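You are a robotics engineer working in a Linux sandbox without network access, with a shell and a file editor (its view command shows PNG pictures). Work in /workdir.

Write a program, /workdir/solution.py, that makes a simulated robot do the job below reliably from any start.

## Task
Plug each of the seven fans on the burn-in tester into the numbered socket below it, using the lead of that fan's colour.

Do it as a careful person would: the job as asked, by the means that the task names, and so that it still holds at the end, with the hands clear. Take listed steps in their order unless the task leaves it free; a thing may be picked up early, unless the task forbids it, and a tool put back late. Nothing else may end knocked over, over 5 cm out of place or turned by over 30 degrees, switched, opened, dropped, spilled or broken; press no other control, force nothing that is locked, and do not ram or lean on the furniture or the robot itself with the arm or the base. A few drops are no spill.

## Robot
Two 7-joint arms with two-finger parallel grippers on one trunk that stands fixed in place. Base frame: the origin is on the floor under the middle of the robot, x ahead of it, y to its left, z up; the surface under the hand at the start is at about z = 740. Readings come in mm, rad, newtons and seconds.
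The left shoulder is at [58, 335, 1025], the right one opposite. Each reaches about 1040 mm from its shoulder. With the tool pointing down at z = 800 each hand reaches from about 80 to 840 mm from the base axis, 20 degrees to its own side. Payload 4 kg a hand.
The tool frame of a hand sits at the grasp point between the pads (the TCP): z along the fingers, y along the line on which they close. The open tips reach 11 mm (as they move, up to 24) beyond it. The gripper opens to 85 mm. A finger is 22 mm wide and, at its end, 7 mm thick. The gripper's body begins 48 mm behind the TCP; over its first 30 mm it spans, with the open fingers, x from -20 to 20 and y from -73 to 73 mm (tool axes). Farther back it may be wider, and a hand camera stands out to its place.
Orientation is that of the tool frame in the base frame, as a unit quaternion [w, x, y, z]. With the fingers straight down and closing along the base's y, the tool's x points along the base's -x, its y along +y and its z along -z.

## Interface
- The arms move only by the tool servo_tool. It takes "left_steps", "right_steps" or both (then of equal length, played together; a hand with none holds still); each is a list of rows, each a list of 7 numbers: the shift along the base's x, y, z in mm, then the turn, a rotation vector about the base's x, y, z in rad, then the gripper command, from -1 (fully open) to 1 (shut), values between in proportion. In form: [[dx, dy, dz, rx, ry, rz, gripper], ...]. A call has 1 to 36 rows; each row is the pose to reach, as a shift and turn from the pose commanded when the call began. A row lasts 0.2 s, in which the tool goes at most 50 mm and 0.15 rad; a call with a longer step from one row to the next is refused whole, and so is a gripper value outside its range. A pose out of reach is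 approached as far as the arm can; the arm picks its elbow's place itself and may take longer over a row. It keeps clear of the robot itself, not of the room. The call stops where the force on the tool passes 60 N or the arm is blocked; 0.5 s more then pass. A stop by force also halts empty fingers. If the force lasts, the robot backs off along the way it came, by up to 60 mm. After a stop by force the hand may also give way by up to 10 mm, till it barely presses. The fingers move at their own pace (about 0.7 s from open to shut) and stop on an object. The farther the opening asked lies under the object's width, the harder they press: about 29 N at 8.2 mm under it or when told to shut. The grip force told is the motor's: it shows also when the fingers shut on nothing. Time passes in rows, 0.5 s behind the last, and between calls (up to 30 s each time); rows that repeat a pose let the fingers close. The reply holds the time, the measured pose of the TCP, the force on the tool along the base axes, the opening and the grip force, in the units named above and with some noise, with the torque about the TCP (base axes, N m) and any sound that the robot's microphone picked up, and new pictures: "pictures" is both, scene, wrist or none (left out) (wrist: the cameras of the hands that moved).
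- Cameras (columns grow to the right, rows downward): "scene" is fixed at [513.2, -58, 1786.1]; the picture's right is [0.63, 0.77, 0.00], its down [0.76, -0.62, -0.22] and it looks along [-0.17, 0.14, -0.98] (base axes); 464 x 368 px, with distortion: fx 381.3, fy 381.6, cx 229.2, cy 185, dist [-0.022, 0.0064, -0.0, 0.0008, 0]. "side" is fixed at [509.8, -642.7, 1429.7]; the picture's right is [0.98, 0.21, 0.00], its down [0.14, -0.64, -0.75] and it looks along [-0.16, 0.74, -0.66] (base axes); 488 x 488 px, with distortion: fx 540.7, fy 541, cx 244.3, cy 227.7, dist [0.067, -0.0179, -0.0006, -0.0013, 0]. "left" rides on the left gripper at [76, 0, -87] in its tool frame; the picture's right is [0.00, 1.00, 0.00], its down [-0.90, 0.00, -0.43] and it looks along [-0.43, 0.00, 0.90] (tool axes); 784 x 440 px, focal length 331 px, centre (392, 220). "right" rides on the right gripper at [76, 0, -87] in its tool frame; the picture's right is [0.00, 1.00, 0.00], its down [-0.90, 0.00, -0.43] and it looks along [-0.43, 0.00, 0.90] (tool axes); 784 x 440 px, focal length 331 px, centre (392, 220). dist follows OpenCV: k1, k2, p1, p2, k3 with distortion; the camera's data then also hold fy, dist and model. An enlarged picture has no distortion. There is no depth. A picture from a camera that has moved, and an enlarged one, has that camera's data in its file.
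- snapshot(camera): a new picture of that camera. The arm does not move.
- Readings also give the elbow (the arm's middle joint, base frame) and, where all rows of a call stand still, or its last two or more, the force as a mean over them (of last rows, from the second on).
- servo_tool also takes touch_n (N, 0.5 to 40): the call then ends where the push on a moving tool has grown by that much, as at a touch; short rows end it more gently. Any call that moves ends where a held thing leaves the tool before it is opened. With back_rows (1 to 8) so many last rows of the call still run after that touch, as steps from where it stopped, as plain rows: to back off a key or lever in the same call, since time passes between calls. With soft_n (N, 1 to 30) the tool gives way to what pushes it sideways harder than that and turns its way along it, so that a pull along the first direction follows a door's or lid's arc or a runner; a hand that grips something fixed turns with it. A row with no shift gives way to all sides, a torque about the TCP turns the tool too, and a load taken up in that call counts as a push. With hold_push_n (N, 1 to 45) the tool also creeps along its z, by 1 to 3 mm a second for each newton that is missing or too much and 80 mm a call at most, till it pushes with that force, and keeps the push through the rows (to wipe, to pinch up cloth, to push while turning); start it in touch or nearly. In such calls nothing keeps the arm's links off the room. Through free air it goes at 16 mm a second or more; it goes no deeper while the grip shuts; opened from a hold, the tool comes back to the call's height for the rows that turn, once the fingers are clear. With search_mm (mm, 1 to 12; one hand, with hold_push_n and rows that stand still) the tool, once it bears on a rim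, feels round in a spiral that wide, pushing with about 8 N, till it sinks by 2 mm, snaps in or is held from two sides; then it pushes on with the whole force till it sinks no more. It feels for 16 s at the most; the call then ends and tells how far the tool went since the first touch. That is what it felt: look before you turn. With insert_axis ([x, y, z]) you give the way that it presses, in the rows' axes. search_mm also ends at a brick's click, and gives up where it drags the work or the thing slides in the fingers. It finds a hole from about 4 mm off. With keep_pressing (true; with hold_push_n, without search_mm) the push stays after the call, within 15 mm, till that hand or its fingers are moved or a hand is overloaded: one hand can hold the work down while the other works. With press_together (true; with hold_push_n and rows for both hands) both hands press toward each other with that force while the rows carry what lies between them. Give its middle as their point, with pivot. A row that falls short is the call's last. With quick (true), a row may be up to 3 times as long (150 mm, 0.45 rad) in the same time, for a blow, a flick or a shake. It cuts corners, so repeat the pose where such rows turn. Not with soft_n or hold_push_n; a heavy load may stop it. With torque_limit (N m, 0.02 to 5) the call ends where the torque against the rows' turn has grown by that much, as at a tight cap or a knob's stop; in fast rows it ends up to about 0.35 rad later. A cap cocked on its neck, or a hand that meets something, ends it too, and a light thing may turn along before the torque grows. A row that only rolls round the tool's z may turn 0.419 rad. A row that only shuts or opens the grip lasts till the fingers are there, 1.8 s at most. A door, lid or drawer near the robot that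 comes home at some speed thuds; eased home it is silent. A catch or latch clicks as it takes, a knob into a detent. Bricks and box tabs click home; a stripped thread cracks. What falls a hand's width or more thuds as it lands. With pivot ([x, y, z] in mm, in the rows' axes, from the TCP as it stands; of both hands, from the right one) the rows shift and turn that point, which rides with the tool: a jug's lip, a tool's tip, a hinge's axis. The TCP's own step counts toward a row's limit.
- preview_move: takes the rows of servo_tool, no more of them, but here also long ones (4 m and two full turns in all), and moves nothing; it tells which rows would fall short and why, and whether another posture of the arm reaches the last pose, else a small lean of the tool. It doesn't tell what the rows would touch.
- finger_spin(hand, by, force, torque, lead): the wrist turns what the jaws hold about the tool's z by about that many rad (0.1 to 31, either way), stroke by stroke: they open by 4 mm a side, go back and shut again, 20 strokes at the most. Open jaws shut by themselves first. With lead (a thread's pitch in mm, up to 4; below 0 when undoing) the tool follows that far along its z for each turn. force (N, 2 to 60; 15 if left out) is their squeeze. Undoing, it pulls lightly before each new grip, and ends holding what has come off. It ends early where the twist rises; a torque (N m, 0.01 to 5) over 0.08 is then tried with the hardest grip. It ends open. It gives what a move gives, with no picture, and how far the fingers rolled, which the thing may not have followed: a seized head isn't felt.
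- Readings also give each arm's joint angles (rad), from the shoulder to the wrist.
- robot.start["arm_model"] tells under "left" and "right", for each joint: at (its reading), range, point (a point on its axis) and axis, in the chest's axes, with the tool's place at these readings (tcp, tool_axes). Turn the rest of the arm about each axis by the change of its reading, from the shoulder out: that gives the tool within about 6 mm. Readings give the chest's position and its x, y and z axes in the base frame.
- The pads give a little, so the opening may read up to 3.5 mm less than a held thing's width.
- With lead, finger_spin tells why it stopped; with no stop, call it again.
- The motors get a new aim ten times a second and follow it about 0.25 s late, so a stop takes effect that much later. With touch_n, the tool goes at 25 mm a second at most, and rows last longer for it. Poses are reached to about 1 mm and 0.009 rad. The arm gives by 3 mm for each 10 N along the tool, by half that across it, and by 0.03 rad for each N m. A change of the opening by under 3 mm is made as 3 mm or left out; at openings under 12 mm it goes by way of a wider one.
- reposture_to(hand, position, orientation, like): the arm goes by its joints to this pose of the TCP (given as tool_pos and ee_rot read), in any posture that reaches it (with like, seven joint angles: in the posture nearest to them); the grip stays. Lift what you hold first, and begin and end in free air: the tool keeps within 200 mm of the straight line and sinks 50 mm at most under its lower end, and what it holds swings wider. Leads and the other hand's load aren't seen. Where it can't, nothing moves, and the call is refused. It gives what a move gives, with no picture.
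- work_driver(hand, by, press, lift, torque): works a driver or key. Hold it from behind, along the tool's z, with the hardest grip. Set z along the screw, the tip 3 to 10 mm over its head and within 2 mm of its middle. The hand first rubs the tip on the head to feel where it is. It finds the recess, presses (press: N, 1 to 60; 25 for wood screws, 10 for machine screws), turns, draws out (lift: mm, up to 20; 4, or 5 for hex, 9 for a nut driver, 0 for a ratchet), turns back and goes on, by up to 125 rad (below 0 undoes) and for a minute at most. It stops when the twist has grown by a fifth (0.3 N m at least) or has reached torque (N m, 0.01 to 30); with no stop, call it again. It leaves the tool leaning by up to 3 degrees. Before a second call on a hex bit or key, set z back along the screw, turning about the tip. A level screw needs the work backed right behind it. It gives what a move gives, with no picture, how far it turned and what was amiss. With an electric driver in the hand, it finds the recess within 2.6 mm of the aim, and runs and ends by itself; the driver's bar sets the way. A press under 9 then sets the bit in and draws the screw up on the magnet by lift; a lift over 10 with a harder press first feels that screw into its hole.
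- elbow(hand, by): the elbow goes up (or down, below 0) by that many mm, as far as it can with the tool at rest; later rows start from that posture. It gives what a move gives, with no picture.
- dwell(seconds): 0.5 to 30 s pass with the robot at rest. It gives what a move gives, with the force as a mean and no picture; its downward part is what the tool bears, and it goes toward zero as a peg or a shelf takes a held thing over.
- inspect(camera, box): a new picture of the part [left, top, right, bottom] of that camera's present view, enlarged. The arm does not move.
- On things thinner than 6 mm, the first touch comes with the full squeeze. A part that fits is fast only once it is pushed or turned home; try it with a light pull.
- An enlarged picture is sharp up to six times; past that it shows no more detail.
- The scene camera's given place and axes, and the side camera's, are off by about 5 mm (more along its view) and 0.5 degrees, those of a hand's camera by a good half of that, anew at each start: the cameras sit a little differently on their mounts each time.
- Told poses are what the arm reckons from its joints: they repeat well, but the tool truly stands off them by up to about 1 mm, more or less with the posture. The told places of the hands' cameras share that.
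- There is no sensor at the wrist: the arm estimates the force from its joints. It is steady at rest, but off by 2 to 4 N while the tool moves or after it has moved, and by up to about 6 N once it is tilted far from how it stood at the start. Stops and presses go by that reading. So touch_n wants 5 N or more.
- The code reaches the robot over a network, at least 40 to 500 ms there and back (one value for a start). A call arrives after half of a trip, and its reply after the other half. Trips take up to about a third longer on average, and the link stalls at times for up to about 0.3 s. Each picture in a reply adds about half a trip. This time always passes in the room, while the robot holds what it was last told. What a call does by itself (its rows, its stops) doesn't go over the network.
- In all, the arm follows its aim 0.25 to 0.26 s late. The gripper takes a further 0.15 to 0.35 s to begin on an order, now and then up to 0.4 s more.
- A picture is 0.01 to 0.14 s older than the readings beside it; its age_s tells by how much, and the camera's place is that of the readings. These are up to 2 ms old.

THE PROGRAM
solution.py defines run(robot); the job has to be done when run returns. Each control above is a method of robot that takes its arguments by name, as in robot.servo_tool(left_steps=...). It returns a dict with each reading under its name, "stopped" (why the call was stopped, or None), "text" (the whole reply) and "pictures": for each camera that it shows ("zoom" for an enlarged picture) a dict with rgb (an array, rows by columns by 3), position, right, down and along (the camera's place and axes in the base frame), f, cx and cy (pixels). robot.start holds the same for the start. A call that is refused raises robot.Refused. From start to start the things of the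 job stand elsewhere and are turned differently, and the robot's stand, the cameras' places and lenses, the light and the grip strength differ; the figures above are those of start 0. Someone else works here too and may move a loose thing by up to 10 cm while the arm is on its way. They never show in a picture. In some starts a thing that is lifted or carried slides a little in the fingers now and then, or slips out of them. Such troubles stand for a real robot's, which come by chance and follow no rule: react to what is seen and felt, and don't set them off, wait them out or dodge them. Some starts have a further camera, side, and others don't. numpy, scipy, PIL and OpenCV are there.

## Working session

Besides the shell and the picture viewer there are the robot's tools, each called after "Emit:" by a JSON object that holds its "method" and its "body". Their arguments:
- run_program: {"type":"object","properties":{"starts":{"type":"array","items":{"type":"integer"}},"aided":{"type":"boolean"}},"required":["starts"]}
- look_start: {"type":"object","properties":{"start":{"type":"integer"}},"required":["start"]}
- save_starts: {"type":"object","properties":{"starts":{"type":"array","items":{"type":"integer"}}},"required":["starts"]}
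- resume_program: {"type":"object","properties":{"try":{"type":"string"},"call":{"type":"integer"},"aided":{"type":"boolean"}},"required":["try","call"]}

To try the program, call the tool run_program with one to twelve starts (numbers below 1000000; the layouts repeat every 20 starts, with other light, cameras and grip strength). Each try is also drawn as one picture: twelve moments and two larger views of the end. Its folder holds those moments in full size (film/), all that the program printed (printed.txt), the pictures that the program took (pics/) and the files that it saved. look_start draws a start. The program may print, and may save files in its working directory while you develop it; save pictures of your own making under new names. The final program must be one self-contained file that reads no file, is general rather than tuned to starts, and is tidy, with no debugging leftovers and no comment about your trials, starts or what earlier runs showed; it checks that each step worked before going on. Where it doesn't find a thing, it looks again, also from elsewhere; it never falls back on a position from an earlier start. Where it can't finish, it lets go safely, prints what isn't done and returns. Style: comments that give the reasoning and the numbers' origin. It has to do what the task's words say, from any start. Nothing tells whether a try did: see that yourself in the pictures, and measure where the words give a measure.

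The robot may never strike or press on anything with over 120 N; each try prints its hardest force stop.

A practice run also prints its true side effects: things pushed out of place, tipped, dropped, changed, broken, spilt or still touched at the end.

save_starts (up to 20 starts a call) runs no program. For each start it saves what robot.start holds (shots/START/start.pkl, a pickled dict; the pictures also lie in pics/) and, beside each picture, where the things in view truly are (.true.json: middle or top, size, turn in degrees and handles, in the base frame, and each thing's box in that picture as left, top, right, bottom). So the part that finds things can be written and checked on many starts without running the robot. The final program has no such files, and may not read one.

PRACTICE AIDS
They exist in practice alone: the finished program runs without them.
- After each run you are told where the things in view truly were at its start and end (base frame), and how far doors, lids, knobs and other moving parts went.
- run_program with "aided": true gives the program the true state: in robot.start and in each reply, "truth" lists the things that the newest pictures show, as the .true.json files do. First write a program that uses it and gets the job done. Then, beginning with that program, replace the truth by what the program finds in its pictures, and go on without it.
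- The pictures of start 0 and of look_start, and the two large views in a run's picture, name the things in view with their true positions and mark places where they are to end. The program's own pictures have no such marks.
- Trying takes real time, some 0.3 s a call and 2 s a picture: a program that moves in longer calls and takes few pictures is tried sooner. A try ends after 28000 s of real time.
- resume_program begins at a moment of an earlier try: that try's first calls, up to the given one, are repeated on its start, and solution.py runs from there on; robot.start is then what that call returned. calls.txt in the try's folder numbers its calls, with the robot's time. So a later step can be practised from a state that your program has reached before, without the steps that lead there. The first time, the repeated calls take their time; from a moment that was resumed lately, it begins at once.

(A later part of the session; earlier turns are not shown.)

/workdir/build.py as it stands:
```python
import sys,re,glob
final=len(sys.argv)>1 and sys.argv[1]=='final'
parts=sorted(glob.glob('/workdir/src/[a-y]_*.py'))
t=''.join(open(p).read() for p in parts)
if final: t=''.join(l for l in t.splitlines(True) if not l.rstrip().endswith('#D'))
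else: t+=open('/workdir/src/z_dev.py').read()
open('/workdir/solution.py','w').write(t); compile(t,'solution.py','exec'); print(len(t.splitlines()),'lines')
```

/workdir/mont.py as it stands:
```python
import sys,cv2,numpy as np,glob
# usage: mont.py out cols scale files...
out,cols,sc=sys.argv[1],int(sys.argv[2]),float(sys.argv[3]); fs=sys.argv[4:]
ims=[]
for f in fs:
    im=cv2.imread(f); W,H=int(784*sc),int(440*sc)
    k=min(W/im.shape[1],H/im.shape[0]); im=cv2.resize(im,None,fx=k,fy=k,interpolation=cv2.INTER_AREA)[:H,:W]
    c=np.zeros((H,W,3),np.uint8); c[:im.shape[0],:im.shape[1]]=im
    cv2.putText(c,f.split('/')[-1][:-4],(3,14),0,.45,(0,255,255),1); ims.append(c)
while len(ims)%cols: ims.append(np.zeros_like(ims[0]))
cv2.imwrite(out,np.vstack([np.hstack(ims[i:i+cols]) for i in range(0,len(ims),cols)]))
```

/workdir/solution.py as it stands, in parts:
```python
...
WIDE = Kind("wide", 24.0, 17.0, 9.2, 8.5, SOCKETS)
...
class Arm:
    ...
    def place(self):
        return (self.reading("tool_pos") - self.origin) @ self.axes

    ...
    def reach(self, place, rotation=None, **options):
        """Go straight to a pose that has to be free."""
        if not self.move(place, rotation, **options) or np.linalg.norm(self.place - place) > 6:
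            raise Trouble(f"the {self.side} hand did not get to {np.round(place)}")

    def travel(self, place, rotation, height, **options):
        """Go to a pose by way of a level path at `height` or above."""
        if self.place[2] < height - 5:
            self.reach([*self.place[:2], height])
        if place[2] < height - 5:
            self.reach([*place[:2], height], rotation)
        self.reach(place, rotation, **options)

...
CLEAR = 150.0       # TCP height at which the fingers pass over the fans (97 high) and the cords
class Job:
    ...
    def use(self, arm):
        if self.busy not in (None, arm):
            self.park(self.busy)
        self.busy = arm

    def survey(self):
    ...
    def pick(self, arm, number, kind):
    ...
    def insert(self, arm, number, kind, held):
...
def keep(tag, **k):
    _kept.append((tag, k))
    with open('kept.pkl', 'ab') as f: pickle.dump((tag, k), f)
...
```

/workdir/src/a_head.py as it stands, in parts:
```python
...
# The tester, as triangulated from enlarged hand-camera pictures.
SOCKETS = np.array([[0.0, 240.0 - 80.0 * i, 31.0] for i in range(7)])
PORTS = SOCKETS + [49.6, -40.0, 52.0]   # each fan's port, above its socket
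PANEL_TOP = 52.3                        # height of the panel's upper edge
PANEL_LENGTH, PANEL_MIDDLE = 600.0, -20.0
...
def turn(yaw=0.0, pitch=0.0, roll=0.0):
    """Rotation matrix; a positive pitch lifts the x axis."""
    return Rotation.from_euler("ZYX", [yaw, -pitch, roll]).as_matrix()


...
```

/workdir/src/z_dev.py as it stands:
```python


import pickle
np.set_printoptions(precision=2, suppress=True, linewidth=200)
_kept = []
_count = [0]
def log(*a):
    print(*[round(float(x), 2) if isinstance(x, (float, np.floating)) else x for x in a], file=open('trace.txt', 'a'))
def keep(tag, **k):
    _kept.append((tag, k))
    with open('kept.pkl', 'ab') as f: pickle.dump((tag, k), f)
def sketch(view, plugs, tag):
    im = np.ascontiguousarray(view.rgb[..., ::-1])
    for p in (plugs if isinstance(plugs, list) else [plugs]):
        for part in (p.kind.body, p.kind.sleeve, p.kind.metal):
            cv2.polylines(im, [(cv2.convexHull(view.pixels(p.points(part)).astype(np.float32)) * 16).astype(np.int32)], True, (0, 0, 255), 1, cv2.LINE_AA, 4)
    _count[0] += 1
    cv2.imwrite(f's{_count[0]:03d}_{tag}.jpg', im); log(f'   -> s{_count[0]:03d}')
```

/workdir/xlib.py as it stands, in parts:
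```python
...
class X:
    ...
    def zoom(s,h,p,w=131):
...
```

Emit:
{"method": "run_program", "body": {"starts": [0]}}

```text
start 0: the program ran to its end; ended at 393 s after 296 calls; force stops 1, the hardest at 60 N; side effects: none; picture: runs/009_start0/film.png
truly, at the start (base frame, mm): test lead middle [360.0, 316.0, 742.0]; wide plug middle [433.0, 346.0, 744.0], turned -83.0 degrees; small plug middle [437.0, 306.0, 744.0], turned -83.0 degrees; test lead middle [369.0, 179.0, 742.0]; wide plug middle [439.0, 215.0, 744.0], turned -78.0 degrees; small plug middle [447.0, 176.0, 744.0], turned -78.0 degrees; test lead middle [358.0, 111.0, 742.0]; wide plug middle [436.0, 128.0, 744.0], turned -92.0 degrees; small plug middle [434.0, 88.0, 744.0], turned -92.0 degrees; test lead middle [342.0, 20.0, 742.0]; wide plug middle [416.0, 48.0, 744.0], turned -84.0 degrees; small plug middle [420.0, 9.0, 744.0], turned -84.0 degrees; test lead middle [316.0, -73.0, 742.0]; wide plug middle [386.0, -36.0, 744.0], turned -77.0 degrees; small plug middle [395.0, -75.0, 744.0], turned -77.0 degrees; test lead middle [340.0, -140.0, 742.0]
truly, at the end (base frame, mm): test lead middle [392.0, 274.0, 746.0]; wide plug middle [464.0, 280.0, 748.0], turned -99.0 degrees; small plug middle [461.0, 301.0, 744.0], turned -55.0 degrees; test lead middle [430.0, 172.0, 798.0]; wide plug middle [474.0, 210.0, 770.0], turned -90.0 degrees; small plug middle [523.0, 170.0, 822.0], turned -90.0 degrees; test lead middle [429.0, 93.0, 797.0]; wide plug middle [474.0, 130.0, 770.0], turned -90.0 degrees; small plug middle [524.0, 90.0, 822.0], turned -90.0 degrees; test lead middle [389.0, 45.0, 751.0]; wide plug middle [474.0, 50.0, 770.0], turned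 -90.0 degrees; small plug middle [450.0, 5.0, 744.0], turned -104.0 degrees; test lead middle [429.0, -67.0, 798.0]; wide plug middle [474.0, -30.0, 770.0], turned -90.0 degrees; small plug middle [524.0, -70.0, 822.0], turned -90.0 degrees; test lead middle [391.0, -109.0, 749.0]
pink small the left hand did not get to [-25. 250.  40.]
green small no snap
white small no snap
```

```bash
cd /workdir && cat runs/009_start0/trace.txt | cut -c1-150
```

```text
edge (array([484.,  52., 740.]), np.float64(0.0))
calib [ 0.87  3.08  3.4  -0.01 -0.    0.  ] [485.9   48.66 740.1 ] 0.03 27
calib [ 0.59  0.67 -7.38  0.01 -0.    0.01] [483.41  50.98 739.54] 0.2 27
['pink', 'blue', 'yellow', 'green', 'purple', 'white', 'orange']
===== orange wide right 35.9
seen [(np.float64(0.9473684210526315), array([ -61.78, -273.27,    4.75,    0.34,   -0.  ,   -0.  ]))]
hover 1.0 [ -62.27 -272.36    5.03    0.34    0.02   -0.  ]
   -> s001
down True [ -62.46 -272.46   25.36] [ 0.1 -0.  -1.1]
shut 17.2 [ -62.36 -272.46   25.66] [ 0.3  0.3 -0.6]
held 1.0 [ 2.74  0.41 -3.58  0.01  0.23 -0.01] tip [-7.96  1.12  0.89]
   -> s002
start [ 8.55 -0.9   0.4 ]
push 6 [ 2.6  -0.01 -1.1 ] [-3.7   0.91 -2.1 ] None
push 9 [ 3.6   0.19 -1.3 ] [-7.19  2.13 -0.2 ] None
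push 12 [ 5.1   0.18 -1.1 ] [-10.6    0.84   2.1 ] None
push 15 [ 5.9   0.28 -0.9 ] [-13.29   1.85   2.8 ] None
push 18 [10.5   0.16 -1.  ] [-11.1    1.44   0.9 ] snap
rest [10.2   0.16 -1.2 ] [ 0.2  1.3 -3.8] true held [-1.25  0.74  0.8 ]
===== white wide right 61.9
seen [(np.float64(0.881578947368421), array([ -71.43, -164.51,    4.76,    0.06,    0.  ,   -0.01]))]
hover 0.85 [ -71.53 -164.21    5.03    0.06    0.02   -0.01]
   -> s003
down True [ -72.58 -164.13   25.16] [ 0.5  0.3 -0.1]
shut 17.2 [ -72.18 -164.03   25.66] [ 0.2  0.2 -0.1]
held 0.65 [-2.26  0.88  4.42  0.   -0.05  0.01] tip [-11.65   1.07   3.51]
   -> s004
start [ 8.03 -0.8   0.2 ]
push 6 [ 3.2  -0.11 -0.8 ] [-4.6   1.12 -1.1 ] None
push 9 [ 3.8   0.19 -0.8 ] [-7.19  1.63 -0.7 ] None
push 12 [ 5.4   0.08 -0.5 ] [-10.3    1.14   1.4 ] None
push 15 [ 6.5   0.38 -0.8 ] [-13.9    0.75   3.  ] None
push 18 [10.8   0.36 -0.9 ] [-11.4    0.44   2.6 ] snap
rest [10.6   0.26 -1.1 ] [-1.29  2.4  -3.6 ] true held [-1.13  0.54  0.9 ]
===== purple wide right 84.8
seen [(np.float64(0.9868421052631579), array([-100.08,  -85.65,    4.71,    0.23,   -0.01,    0.02]))]
hover 1.0 [-99.86 -85.7    4.96   0.23   0.01   0.01]
   -> s005
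down True [-99.81 -85.43  25.36] [ 0.8 -0.  -0.1]
shut 16.8 [-99.91 -85.53  25.36] [ 0.9 -0.1  0.1]
held 0.77 [-2.37  0.01  3.36 -0.02 -0.04 -0.02] tip [-11.98   0.48   3.09]
   -> s006
start [7.31 0.1  0.3 ]
push 6 [ 4.6  -0.12 -0.8 ] [-3.7   0.01 -3.1 ] None
push 9 [ 5.5  -0.12 -1.  ] [-6.9  -1.08 -1.3 ] None
push 12 [ 6.8  -0.22 -0.9 ] [-9.1  -1.37 -0.4 ] None
push 15 [ 7.4  -0.13 -0.9 ] [-12.1   -1.26   1.  ] None
push 18 [ 8.5  -0.03 -0.8 ] [-15.91  -2.34   2.4 ] None
push 21 [12.4  -0.24 -0.7 ] [-15.51  -1.85   1.4 ] snap
rest [12.   -0.24 -0.9 ] [-2.9  -0.89 -4.1 ] true held [-1.81  0.14  0.6 ]
===== green wide left 24.9
seen [(np.float64(1.0), array([-69.88,  -1.89,   4.52,   0.11,   0.01,  -0.  ]))]
hover 1.0 [-69.98  -1.79   4.63   0.11   0.02  -0.  ]
   -> s007
down True [-70.4   -1.53  25.2 ] [0.1 0.4 0.3]
shut 16.8 [-70.3   -1.53  25.5 ] [0.2 0.5 0.8]
held 0.82 [-0.91 -0.13  1.66  0.02 -0.02  0.01] tip [-10.78   0.13   1.08]
   -> s008
start [7.6  0.35 0.7 ]
push 6 [ 3.9 -0.4 -1. ] [-4.9  0.2 -1.5] None
push 9 [ 5.3 -0.  -1.1] [-8.5  2.2  0.3] None
push 12 [ 6.5  0.4 -1.2] [-10.6   3.    0.9] None
push 15 [ 7.3  0.1 -1. ] [-13.5    2.91   1.7 ] None
push 18 [ 8.   0.1 -0.7] [-16.3    3.31   2.1 ] None
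push 21 [11.8   0.09 -1.  ] [-15.1    4.01   1.6 ] snap
rest [11.5   0.09 -1.2 ] [-2.9  2.2 -2.7] true held [-1.6  -0.44  0.5 ]
===== yellow wide left 140.3
seen [(np.float64(1.0), array([-50.01,  77.81,   4.68,  -0.04,   0.  ,   0.  ]))]
hover 1.0 [-49.83  77.8    4.94  -0.04   0.03  -0.  ]
   -> s009
down True [-49.96  77.06  25.5 ] [-0.5  0.1  0.9]
shut 16.8 [-49.86  77.06  25.7 ] [-0.4  0.1  1.8]
held 0.83 [ 0.43 -0.5  -0.9   0.01  0.08 -0.  ] tip [-10.39  -0.9    0.91]
   -> s010
start [8.14 0.45 0.  ]
push 6 [ 3.5 -0.1 -0.9] [-4.3  0.  -2.4] None
push 9 [ 4.6 -0.  -1. ] [-7.7  1.1 -1.3] None
push 12 [ 6.  -0.  -0.7] [-11.2   2.4   0.1] None
push 15 [ 7.1 -0.  -0.8] [-14.8    2.31   1.1 ] None
push 18 [11.3  0.3 -0.8] [-12.9    1.51   0.5 ] snap
rest [11.   0.3 -0.9] [-3.3  1.3 -3.4] true held [-1.64 -0.74  0.9 ]
===== blue wide left 162.9
seen [(np.float64(0.9868421052631579), array([-46.53, 165.07,   4.78,   0.21,   0.  ,   0.03]))]
hover 1.0 [-46.76 165.15   5.08   0.21   0.03   0.02]
   -> s011
down True [-46.62 165.96  26.2 ] [ 0.3  0.7 -0.8]
shut 16.8 [-46.82 165.96  25.9 ] [ 0.   0.7 -0.9]
held 0.8 [-0.19 -0.78  0.2  -0.01  0.03  0.  ] tip [-9.98 -1.03  1.63]
   -> s012
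start [ 7.68  1.75 -0.4 ]
push 6 [ 4.5 -0.5 -0.2] [-4.7 -0.6  0.8] None
push 9 [ 5.1 -0.4 -0.2] [-8.6 -0.4  2.3] None
push 12 [ 6.9 -0.4 -0.1] [-11.6    0.61   3.4 ] None
push 15 [ 7.5 -0.8  0. ] [-14.5    0.61   4.2 ] None
push 18 [11.7  -0.71 -0.4 ] [-13.1   -0.19   2.6 ] snap
rest [11.5  -0.81 -0.6 ] [-1.5  0.1 -1.2] true held [-1.68 -0.94  1.  ]
===== pink wide left 186.2
seen [(np.float64(1.0), array([-52.11, 296.22,   4.69,   0.12,  -0.  ,  -0.  ]))]
seen [(np.float64(0.9868421052631579), array([-52.21, 295.83,   4.7 ,   0.12,  -0.01,  -0.  ]))]
hover 1.0 [-52.16 295.95   4.96   0.12   0.02  -0.  ]
   -> s013
down True [-53.56 295.16  25.9 ] [-0.9 -0.7 -0.4]
shut 16.8 [-52.86 296.06  26.  ] [-0.3 -0.5 -1. ]
held 0.75 [-1.15 -0.95  2.1  -0.02 -0.04 -0.01] tip [-11.66  -1.75   1.78]
   -> s014
start [ 7.31  2.25 -0.1 ]
push 6 [ 4.5 -0.4 -0.2] [-5.8 -0.6  0.6] None
push 9 [ 5.4 -0.6 -0.5] [-9.  -0.2  2.1] None
push 12 [ 7.  -0.7 -0.3] [-12.    -0.69   2.6 ] None
push 15 [ 7.8 -1.  -0.3] [-15.5   -0.59   4.2 ] None
push 18 [12.   -1.11 -0.2 ] [-12.1    0.41   3.1 ] snap
rest [11.8  -1.11 -0.4 ] [-2.8 -0.7 -0.6] true held [-1.61 -1.14  0.5 ]
===== pink small left 211.5
seen [(np.float64(0.6986301369863014), array([-23.42, 250.55,   4.21,   0.66,   0.  ,   0.01]))]
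seen [(np.float64(0.7333333333333333), array([-23.23, 250.66,   4.14,   0.65,  -0.  ,  -0.  ]))]
hover 0.7 [-23.42 250.76   4.26   0.66   0.01  -0.  ]
   -> s015
===== blue small left 222.3
seen [(np.float64(0.972972972972973), array([-28.2 , 125.61,   4.27,  -0.08,   0.01,  -0.02]))]
hover 1.0 [-28.18 125.35   4.47  -0.07   0.03  -0.02]
   -> s016
down True [-28.74 124.95  25.4 ] [-0.  -0.2  0.1]
shut 12.4 [-28.74 125.05  25.4 ] [-0.  -0.1  0.1]
held 0.86 [-0.31 -0.51 -1.03  0.01  0.05 -0.  ] tip [-11.36  -0.14  -0.3 ]
   -> s017
start [ 8.26 -0.08 -0.05]
push 6 [ 4.5  0.1 -0.6] [-5.   1.   0.9] None
push 9 [ 4.7  0.1 -0.5] [-9.   1.5  2.1] None
push 12 [ 6.3  0.7 -0.3] [-12.3    2.31   2.9 ] None
push 15 [ 7.4  0.9 -0.3] [-15.6    3.31   4.5 ] None
push 18 [10.1  0.9 -0.4] [-16.6    3.31   4.8 ] snap
rest [ 9.9  0.9 -0.5] [-3.6  1.8  0.2] true held [-2.66 -0.82  0.55]
===== yellow small left 246.9
seen [(np.float64(0.9866666666666667), array([-38.86,  33.22,   4.2 ,  -0.29,  -0.  ,  -0.01]))]
hover 1.0 [-38.74  32.96   4.37  -0.29   0.02  -0.01]
   -> s018
down True [-39.28  33.65  25.4 ] [0.6 0.1 0.6]
shut 12.4 [-39.38  33.65  25.6 ] [0.5 0.1 0.7]
held 0.77 [-1.26 -1.02  1.2  -0.02 -0.03 -0.  ] tip [-10.84  -1.19   1.68]
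   -> s019
start [ 8.02  1.42 -0.05]
push 6 [ 4.  -0.6 -0.6] [-4.6  0.4 -1. ] None
push 9 [ 4.9 -0.5 -0.5] [-7.9  0.8  0.1] None
push 12 [ 6.1 -0.9 -0.5] [-12.     1.01   1.4 ] None
push 15 [ 6.8 -0.7 -0.7] [-14.9    1.61   2.1 ] None
push 18 [10.1 -0.6 -0.4] [-15.4    1.91   3.  ] snap
rest [ 9.9 -0.6 -0.6] [-1.4 -1.  -3.4] true held [-2.42 -0.82  0.65]
===== green small left 271.1
seen [(np.float64(0.9866666666666667), array([-40.78, -50.55,   4.04,  -0.37,  -0.01,   0.02]))]
hover 1.0 [-40.44 -50.72   4.26  -0.37   0.01   0.02]
   -> s020
down True [-41.32 -49.95  25.3 ] [-0.6 -0.4 -0.9]
shut 12.8 [-41.32 -49.85  25.2 ] [-0.7 -0.5 -0.9]
held 0.86 [-2.5  -0.19  3.28  0.02 -0.07  0.03] tip [-12.83   0.42   1.96]
   -> s021
start [ 7.89  0.32 -0.05]
push 6 [ 3.8 -0.9 -0.9] [-3.5 -0.3 -0.9] None
push 9 [ 4.1 -0.9 -0.9] [-8.9  1.4  1.1] None
push 12 [ 4.7 -0.4 -0.8] [-12.9    2.31   2.2 ] None
push 15 [ 4.9 -0.3 -0.7] [-16.7    3.91   3.1 ] None
push 18 [ 5.2 -0.2 -0.7] [-21.2    5.11   3.8 ] None
push 21 [ 7.3  0.2 -0.7] [-24.2    7.01   4.7 ] None
rest [ 6.4  0.4 -0.9] [-2.   0.4 -2.1] true held [ 1.21 -0.72  0.95]
===== purple small right 115.7
seen [(np.float64(0.9733333333333334), array([ -55.42, -139.82,    4.27,   -0.61,    0.  ,   -0.02]))]
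hover 1.0 [ -55.11 -139.73    4.45   -0.6     0.02   -0.01]
   -> s022
down True [ -56.1  -139.19   27.46] [ 0.6 -0.8  4.9]
shut 12.8 [ -57.7  -141.78   27.26] [-2.11 -3.69  5.7 ]
held 0.8 [-2.79  0.19  5.97 -0.02 -0.11 -0.02] tip [-12.63  -0.21   3.76]
   -> s023
start [ 7.37 -0.28 -0.65]
push 6 [2.8  0.49 0.8 ] [-7.3  -1.27 -0.2 ] None
push 9 [ 3.9   0.99 -0.4 ] [-8.9  -0.67  4.3 ] None
push 12 [5.6  0.28 0.1 ] [-12.11  -2.76  -0.1 ] None
push 15 [6.1  0.18 0.1 ] [-16.01  -3.24   0.6 ] None
push 18 [6.3  0.28 0.  ] [-21.52  -5.13   2.6 ] None
push 21 [10.5   0.26 -0.3 ] [-18.61  -3.74   1.1 ] snap
rest [ 9.9   0.37 -0.5 ] [-0.7  0.  -4.6] true held [-1.77 -0.09  1.15]
===== white small right 333.6
seen [(np.float64(0.9466666666666667), array([ -44.12, -215.03,    4.29,   -0.47,    0.01,   -0.02]))]
hover 1.0 [ -44.15 -214.79    4.54   -0.47    0.03   -0.02]
   -> s024
down True [ -45.46 -214.42   24.96] [ 0.6  0.2 -1.6]
shut 12.4 [ -45.56 -214.52   25.06] [ 0.1 -0.  -1.3]
held 0.5 [-1.64  1.16  1.26  0.08  0.24 -0.  ] tip [-11.34   2.52   5.67]
   -> s025
start [ 7.68 -2.98  0.05]
push 6 [ 3.2   0.29 -0.6 ] [-5.3  -1.08  0.7 ] None
push 9 [ 3.3   0.29 -0.7 ] [-9.2  -1.37  2.1 ] None
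push 12 [ 3.5   0.39 -0.6 ] [-15.51  -1.95   3.4 ] None
push 15 [ 3.6   0.49 -0.6 ] [-20.01  -2.83   5.4 ] None
push 18 [ 3.5   0.69 -0.9 ] [-25.31  -4.01   6.8 ] None
push 21 [ 3.7   0.79 -0.8 ] [-31.31  -4.09   7.  ] None
rest [ 3.    0.29 -0.7 ] [-2.8   0.11 -1.2 ] true held [4.82 2.69 0.65]
===== orange small right 364.9
seen [(np.float64(0.9452054794520548), array([ -40.51, -303.4 ,    4.28,   -0.41,    0.01,   -0.03]))]
hover 1.0 [ -40.08 -303.71    4.5    -0.4     0.03   -0.02]
   -> s026
down True [ -42.17 -303.44   24.96] [-0.4  0.3 -0.3]
shut 12.4 [ -42.07 -303.44   25.06] [-0.1  0.2 -0.2]
held 0.95 [ 2.97  0.48 -3.94 -0.    0.14  0.01] tip [-6.98  0.39 -1.22]
   -> s027
start [ 7.51 -0.88 -0.35]
push 6 [ 3.6   0.29 -0.5 ] [-6.9  -0.48 -1.4 ] None
push 9 [ 4.3   0.49 -0.4 ] [-10.41  -1.66   0.4 ] None
push 12 [ 5.9   0.48 -0.4 ] [-13.3   -1.15   1.3 ] None
push 15 [ 9.5   0.37 -0.3 ] [-13.5   -0.95   0.4 ] snap
rest [ 9.2   0.37 -0.5 ] [-3.1   0.21 -4.2 ] true held [-1.21  0.51  0.85]
```

View /workdir/runs/009_start0/film.png

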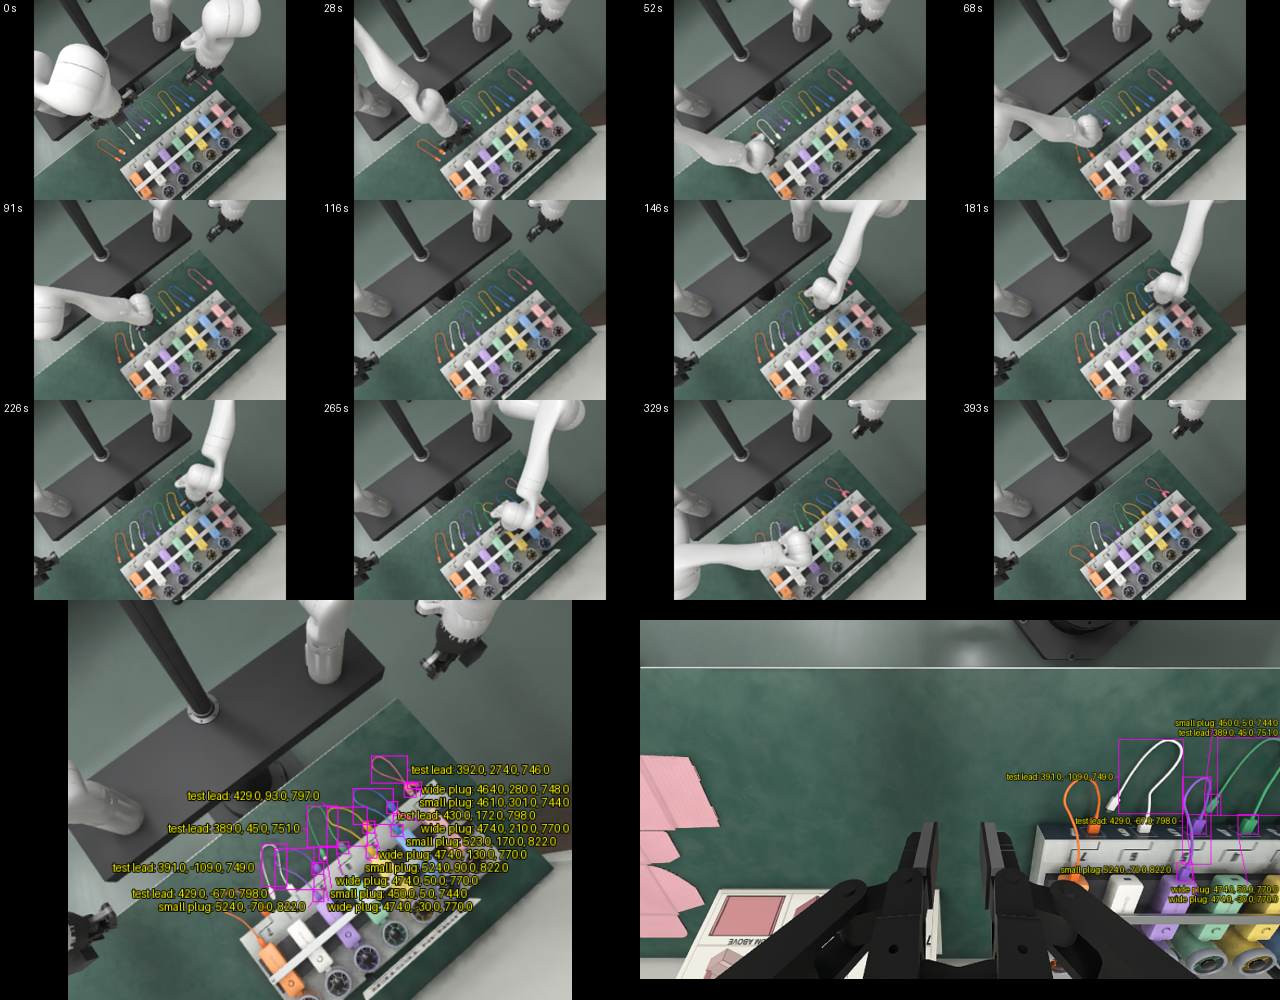

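```bash
cd /workdir && cat > m2.py <<'E'
import sys,cv2,numpy as np
# usage: m2.py out cols height files... (keeps aspect of the first)
out,cols,H=sys.argv[1],int(sys.argv[2]),int(sys.argv[3]); fs=sys.argv[4:]
ims=[]; W=None
for f in fs:
    im=cv2.imread(f)
    if W is None: W=int(im.shape[1]*H/im.shape[0]); print(im.shape)
    k=min(W/im.shape[1],H/im.shape[0]); im=cv2.resize(im,None,fx=k,fy=k,interpolation=cv2.INTER_AREA)[:H,:W]
    c=np.zeros((H,W,3),np.uint8); c[:im.shape[0],:im.shape[1]]=im
    p=f.split('/'); cv2.putText(c,(p[1].split('start')[-1]+':' if len(p)>2 else '')+p[-1][:-4],(3,14),0,.45,(0,255,255),1); ims.append(c)
while len(ims)%cols: ims.append(np.zeros_like(ims[0]))
cv2.imwrite(out,np.vstack([np.hstack(ims[i:i+cols]) for i in range(0,len(ims),cols)]))
E
R=runs/009_start0; python m2.py v/m.png 4 420 $R/s002* $R/s004* $R/s006* $R/s010* $R/s017* $R/s021* $R/s025* $R/s027*
```

```text
(440, 784, 3)
```

View /workdir/v/m.png

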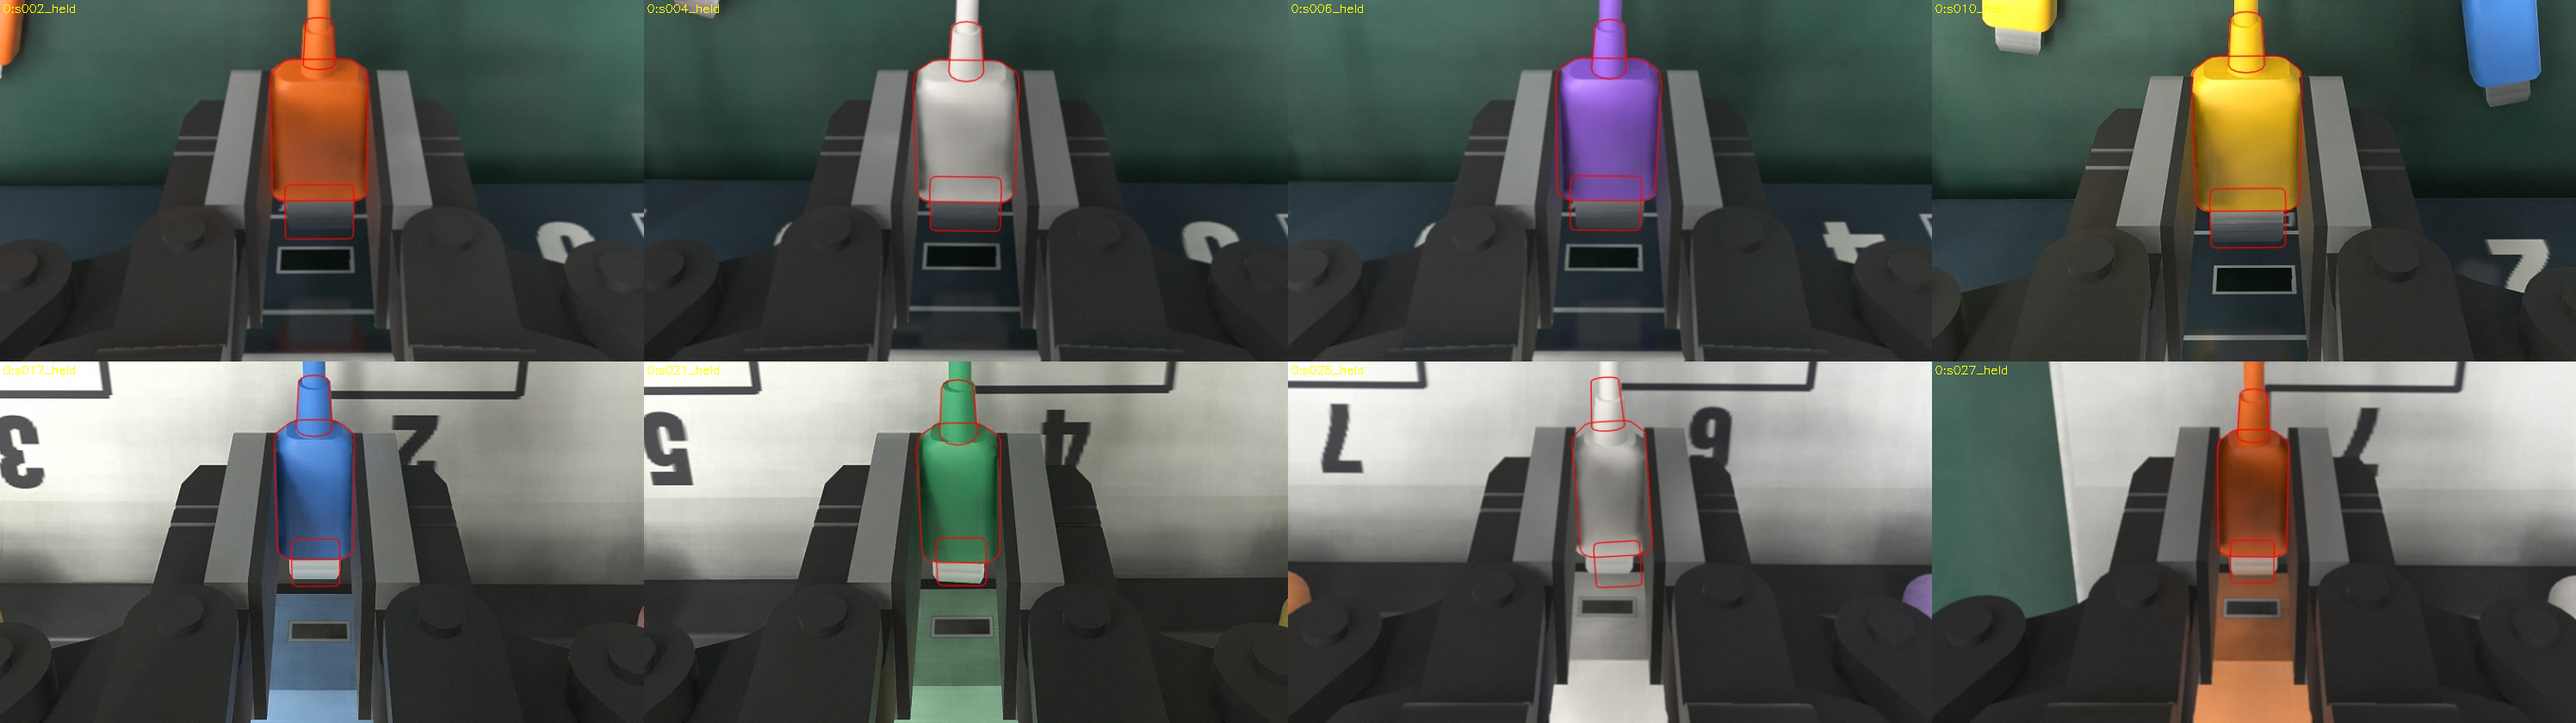

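```bash
cd /workdir && ls runs/009_start0/pics | grep zoom.png | tr '\n' ' '; python - <<'E'
import cv2,glob,numpy as np
fs=sorted(glob.glob('/workdir/runs/009_start0/pics/*zoom.png'))
ims=[cv2.resize(cv2.imread(fs[i])[y:y+300,300:470],None,fx=2,fy=2,interpolation=cv2.INTER_CUBIC) for i,y in((19,60),(20,20),(16,20),(22,20),(24,20))]
cv2.imwrite('/workdir/v/m.png',np.hstack(ims))
E
```

```text
026_zoom.png 035_zoom.png 050_zoom.png 059_zoom.png 075_zoom.png 083_zoom.png 101_zoom.png 110_zoom.png 126_zoom.png 133_zoom.png 148_zoom.png 156_zoom.png 172_zoom.png 179_zoom.png 195_zoom.png 203_zoom.png 210_zoom.png 225_zoom.png 232_zoom.png 246_zoom.png 254_zoom.png 273_zoom.png 280_zoom.png 295_zoom.png 303_zoom.png 320_zoom.png 327_zoom.png 
```

View /workdir/v/m.png

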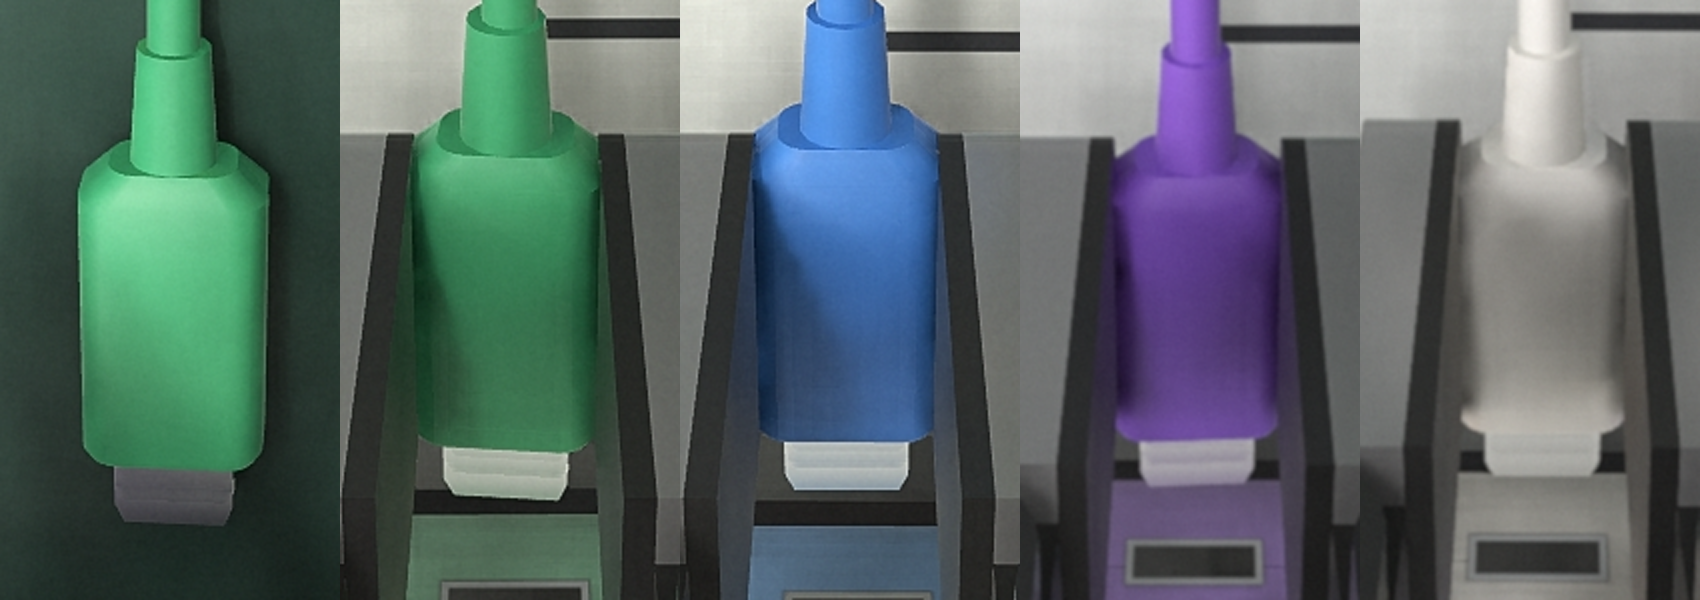

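```bash
cd /workdir && ls -la --time-style=full-iso runs/009_start0/s001* runs/009_start0/s027* && python - <<'E'
import pickle,cv2,numpy as np,glob
fs=sorted(glob.glob('/workdir/runs/009_start0/pics/*_left.png'))+sorted(glob.glob('/workdir/runs/009_start0/pics/*_right.png'))
print([f.split('/')[-1] for f in fs])
E
P=runs/009_start0/pics; python mont.py v/m.png 2 1 $(ls $P/*_left.png | tail -n 4 | head -n 3) $(ls $P/*_right.png | tail -n 2 | head -n 1)
```

```text
-rw-r--r-- 1 agent agent 57967 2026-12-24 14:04:05.106827268 +0000 runs/009_start0/s001_hover.jpg
-rw-r--r-- 1 agent agent 60148 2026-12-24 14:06:39.962004309 +0000 runs/009_start0/s027_held.jpg
['000_left.png', '001_left.png', '005_left.png', '006_left.png', '007_left.png', '009_left.png', '010_left.png', '098_left.png', '122_left.png', '145_left.png', '167_left.png', '168_left.png', '190_left.png', '192_left.png', '199_left.png', '221_left.png', '243_left.png', '000_right.png', '002_right.png', '014_right.png', '016_right.png', '017_right.png', '018_right.png', '020_right.png', '022_right.png', '047_right.png', '071_right.png', '269_right.png', '292_right.png', '317_right.png']
```

View /workdir/v/m.png

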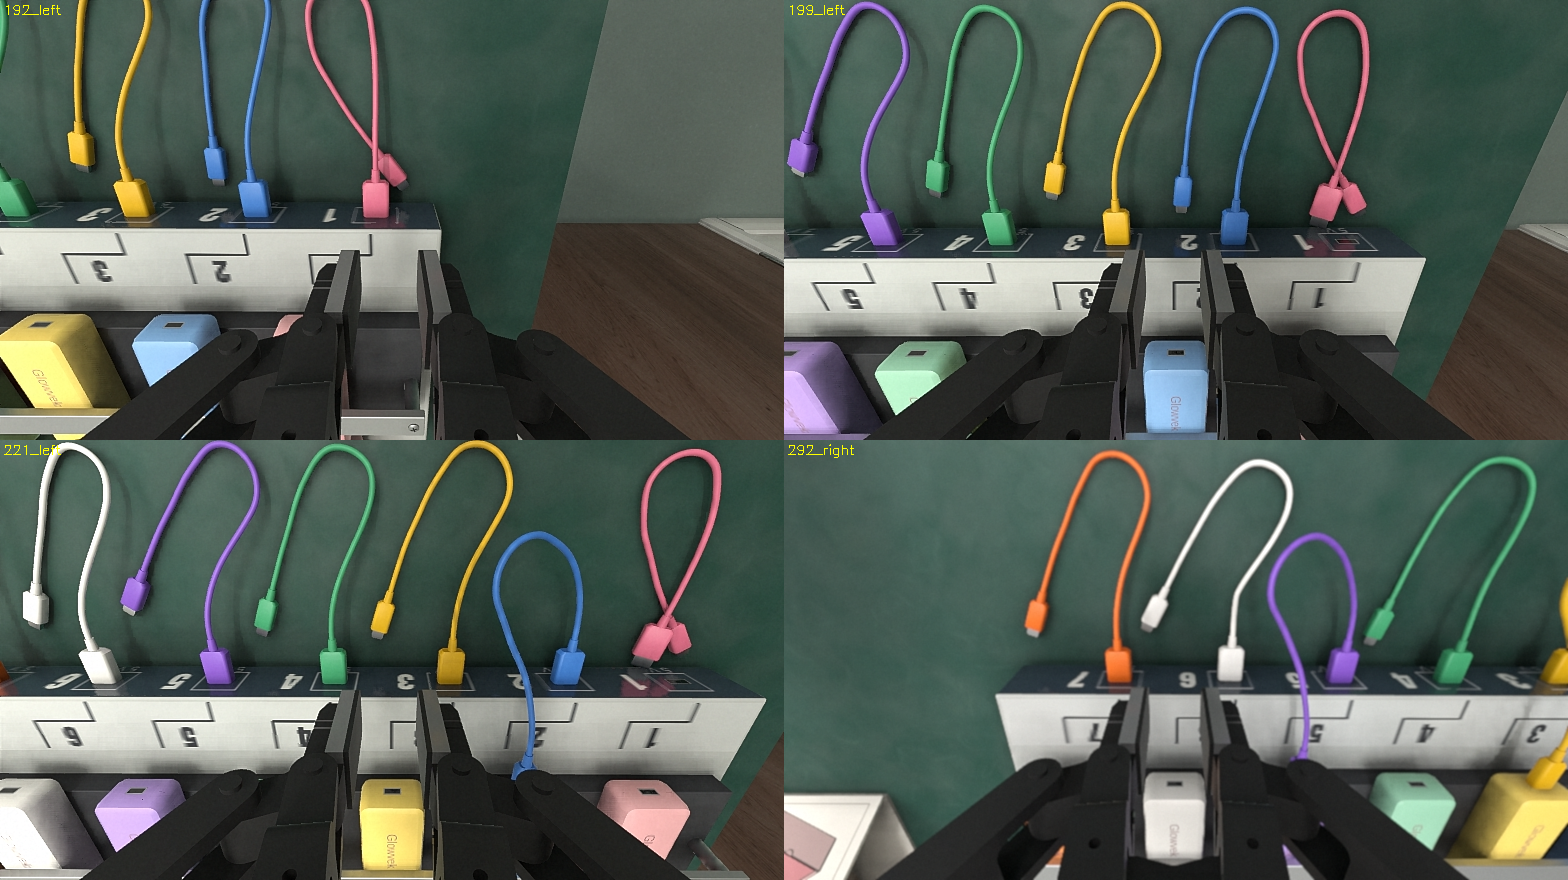

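```bash
cd /workdir && sed -i 's/240.0 - 80.0 \* i, 31.0/240.0 - 80.0 * i, 30.0/; s/^PANEL_TOP = 52.3 /PANEL_TOP = 51.3 /' src/a_head.py && python build.py && cat >> solution.py <<'E'

def run(robot):
    j=Job(robot); j.survey(); arm=j.left; j.use(arm)
    def side(tag,p):
        c=robot.start['pictures']['side']; q=np.array([c['right'],c['down'],c['along']])@(arm.origin+p-np.array(c['position']))
        u,v=np.array([c['cx'],c['cy']])+c['f']*q[:2]/q[2]
        z=robot.inspect(camera='side',box=[int(u-80),int(v-80),int(u+80),int(v+80)])['pictures']['zoom']
        cv2.imwrite(f'x_{tag}.jpg',z['rgb'][...,::-1])
    held=j.pick(arm,0,WIDE)
    for z in (60,90,120,150):
        arm.reach(np.r_[arm.place[:2],z],turn(),step=15,rest=2); side(f'a{z:03d}',np.array([-70,270,50]))
    arm.reach(np.r_[-40,240,150],turn(),step=15,rest=2); side(f'b0',np.array([-70,270,50]))
    arm.reach(np.r_[-40,240,90],turn(),step=15,rest=2); side(f'b1',np.array([-70,270,50]))
    arm.reach(np.r_[-40,240,52],turn(),step=15,rest=2); side(f'b2',np.array([-70,270,50]))
    j.insert(arm,0,WIDE,held)
    arm.reach(np.r_[arm.place[:2],150]); arm.reach(np.r_[-40,220,150],rest=1,pictures='wrist'); side(f'b3',np.array([-70,270,50]))
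E
```

```text
691 lines
```

Emit:
{"method": "run_program", "body": {"starts": [0]}}

```text
start 0: the program ran to its end; ended at 85 s after 54 calls; force stops 0; side effects: none; picture: runs/010_start0/film.png
truly, at the start (base frame, mm): test lead middle [360.0, 316.0, 742.0]; wide plug middle [433.0, 346.0, 744.0], turned -83.0 degrees; small plug middle [437.0, 306.0, 744.0], turned -83.0 degrees; test lead middle [369.0, 179.0, 742.0]; wide plug middle [439.0, 215.0, 744.0], turned -78.0 degrees; small plug middle [447.0, 176.0, 744.0], turned -78.0 degrees; test lead middle [358.0, 111.0, 742.0]; wide plug middle [436.0, 128.0, 744.0], turned -92.0 degrees; small plug middle [434.0, 88.0, 744.0], turned -92.0 degrees; test lead middle [342.0, 20.0, 742.0]; wide plug middle [416.0, 48.0, 744.0], turned -84.0 degrees; small plug middle [420.0, 9.0, 744.0], turned -84.0 degrees; test lead middle [316.0, -73.0, 742.0]; wide plug middle [386.0, -36.0, 744.0], turned -77.0 degrees; small plug middle [395.0, -75.0, 744.0], turned -77.0 degrees; test lead middle [340.0, -140.0, 742.0]
truly, at the end (base frame, mm): test lead middle [398.0, 275.0, 752.0]; wide plug middle [474.0, 290.0, 770.0], turned -90.0 degrees; small plug middle [460.0, 302.0, 744.0], turned -49.0 degrees; test lead middle [369.0, 179.0, 742.0]; wide plug middle [439.0, 215.0, 744.0], turned -78.0 degrees; small plug middle [447.0, 176.0, 744.0], turned -78.0 degrees; test lead middle [358.0, 111.0, 742.0]; wide plug middle [436.0, 128.0, 744.0], turned -92.0 degrees; small plug middle [434.0, 88.0, 744.0], turned -92.0 degrees; test lead middle [342.0, 20.0, 742.0]; wide plug middle [416.0, 48.0, 744.0], turned -84.0 degrees; small plug middle [420.0, 9.0, 744.0], turned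 -84.0 degrees; test lead middle [316.0, -73.0, 742.0]; wide plug middle [386.0, -36.0, 744.0], turned -77.0 degrees; small plug middle [395.0, -75.0, 744.0], turned -77.0 degrees; test lead middle [340.0, -140.0, 742.0]
```

```bash
cd /workdir && python m2.py v/m.png 4 380 runs/010_start0/x_*.jpg; tail -n 12 runs/010_start0/trace.txt | cut -c1-120
```

```text
(488, 488, 3)
   -> s001
down True [-53.32 295.55  25.22] [-0.   0.2  0. ]
shut 17.2 [-52.92 295.35  25.72] [-0.   0.6 -0.6]
held 0.63 [-1.59 -0.8   2.06 -0.   -0.05 -0.01] tip [-11.74  -0.44   1.22]
   -> s002
start [8.13 0.28 0.2 ]
push 6 [ 3.6  0.7 -0.3] [-5.   2.4  1.4] None
push 9 [ 4.4  0.6 -0.2] [-8.8   1.99  1.7 ] None
push 12 [ 5.7   0.81 -0.1 ] [-10.7    2.39   3.  ] None
push 15 [ 6.9   0.91 -0.2 ] [-15.2    1.69   4.4 ] None
push 18 [11.1   0.91  0.1 ] [-13.4    1.49   3.3 ] snap
rest [10.8   0.91 -0.1 ] [-2.4  2.3 -0.7] true held [-1.43 -1.19 -0.1 ]
```

View /workdir/v/m.png

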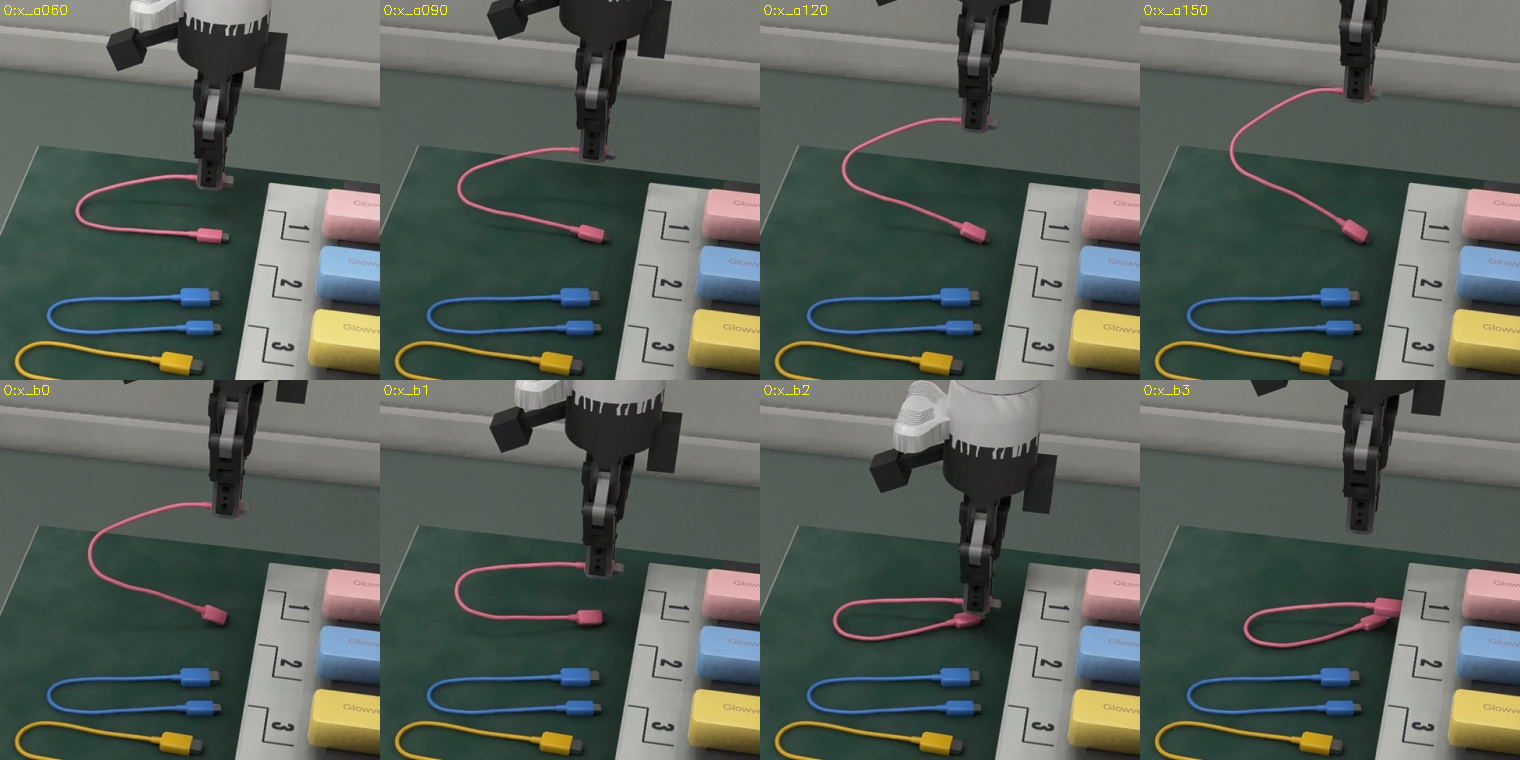

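```bash
cd /workdir && python build.py && cat >> solution.py <<'E'

def run(robot):
    j=Job(robot); j.survey()
    for arm,ys in ((j.right,(-230,-80)),(j.left,(230,70))):
        j.use(arm)
        for y in ys:
            arm.travel(np.array([-55.,y,180]),turn(pitch=-0.15),CLEAR,rest=1,pictures='wrist')
            keep('over',picture=arm.reply['pictures'][arm.side],mount=arm.mount,origin=arm.origin,axes=arm.axes)
E
```

```text
691 lines
```

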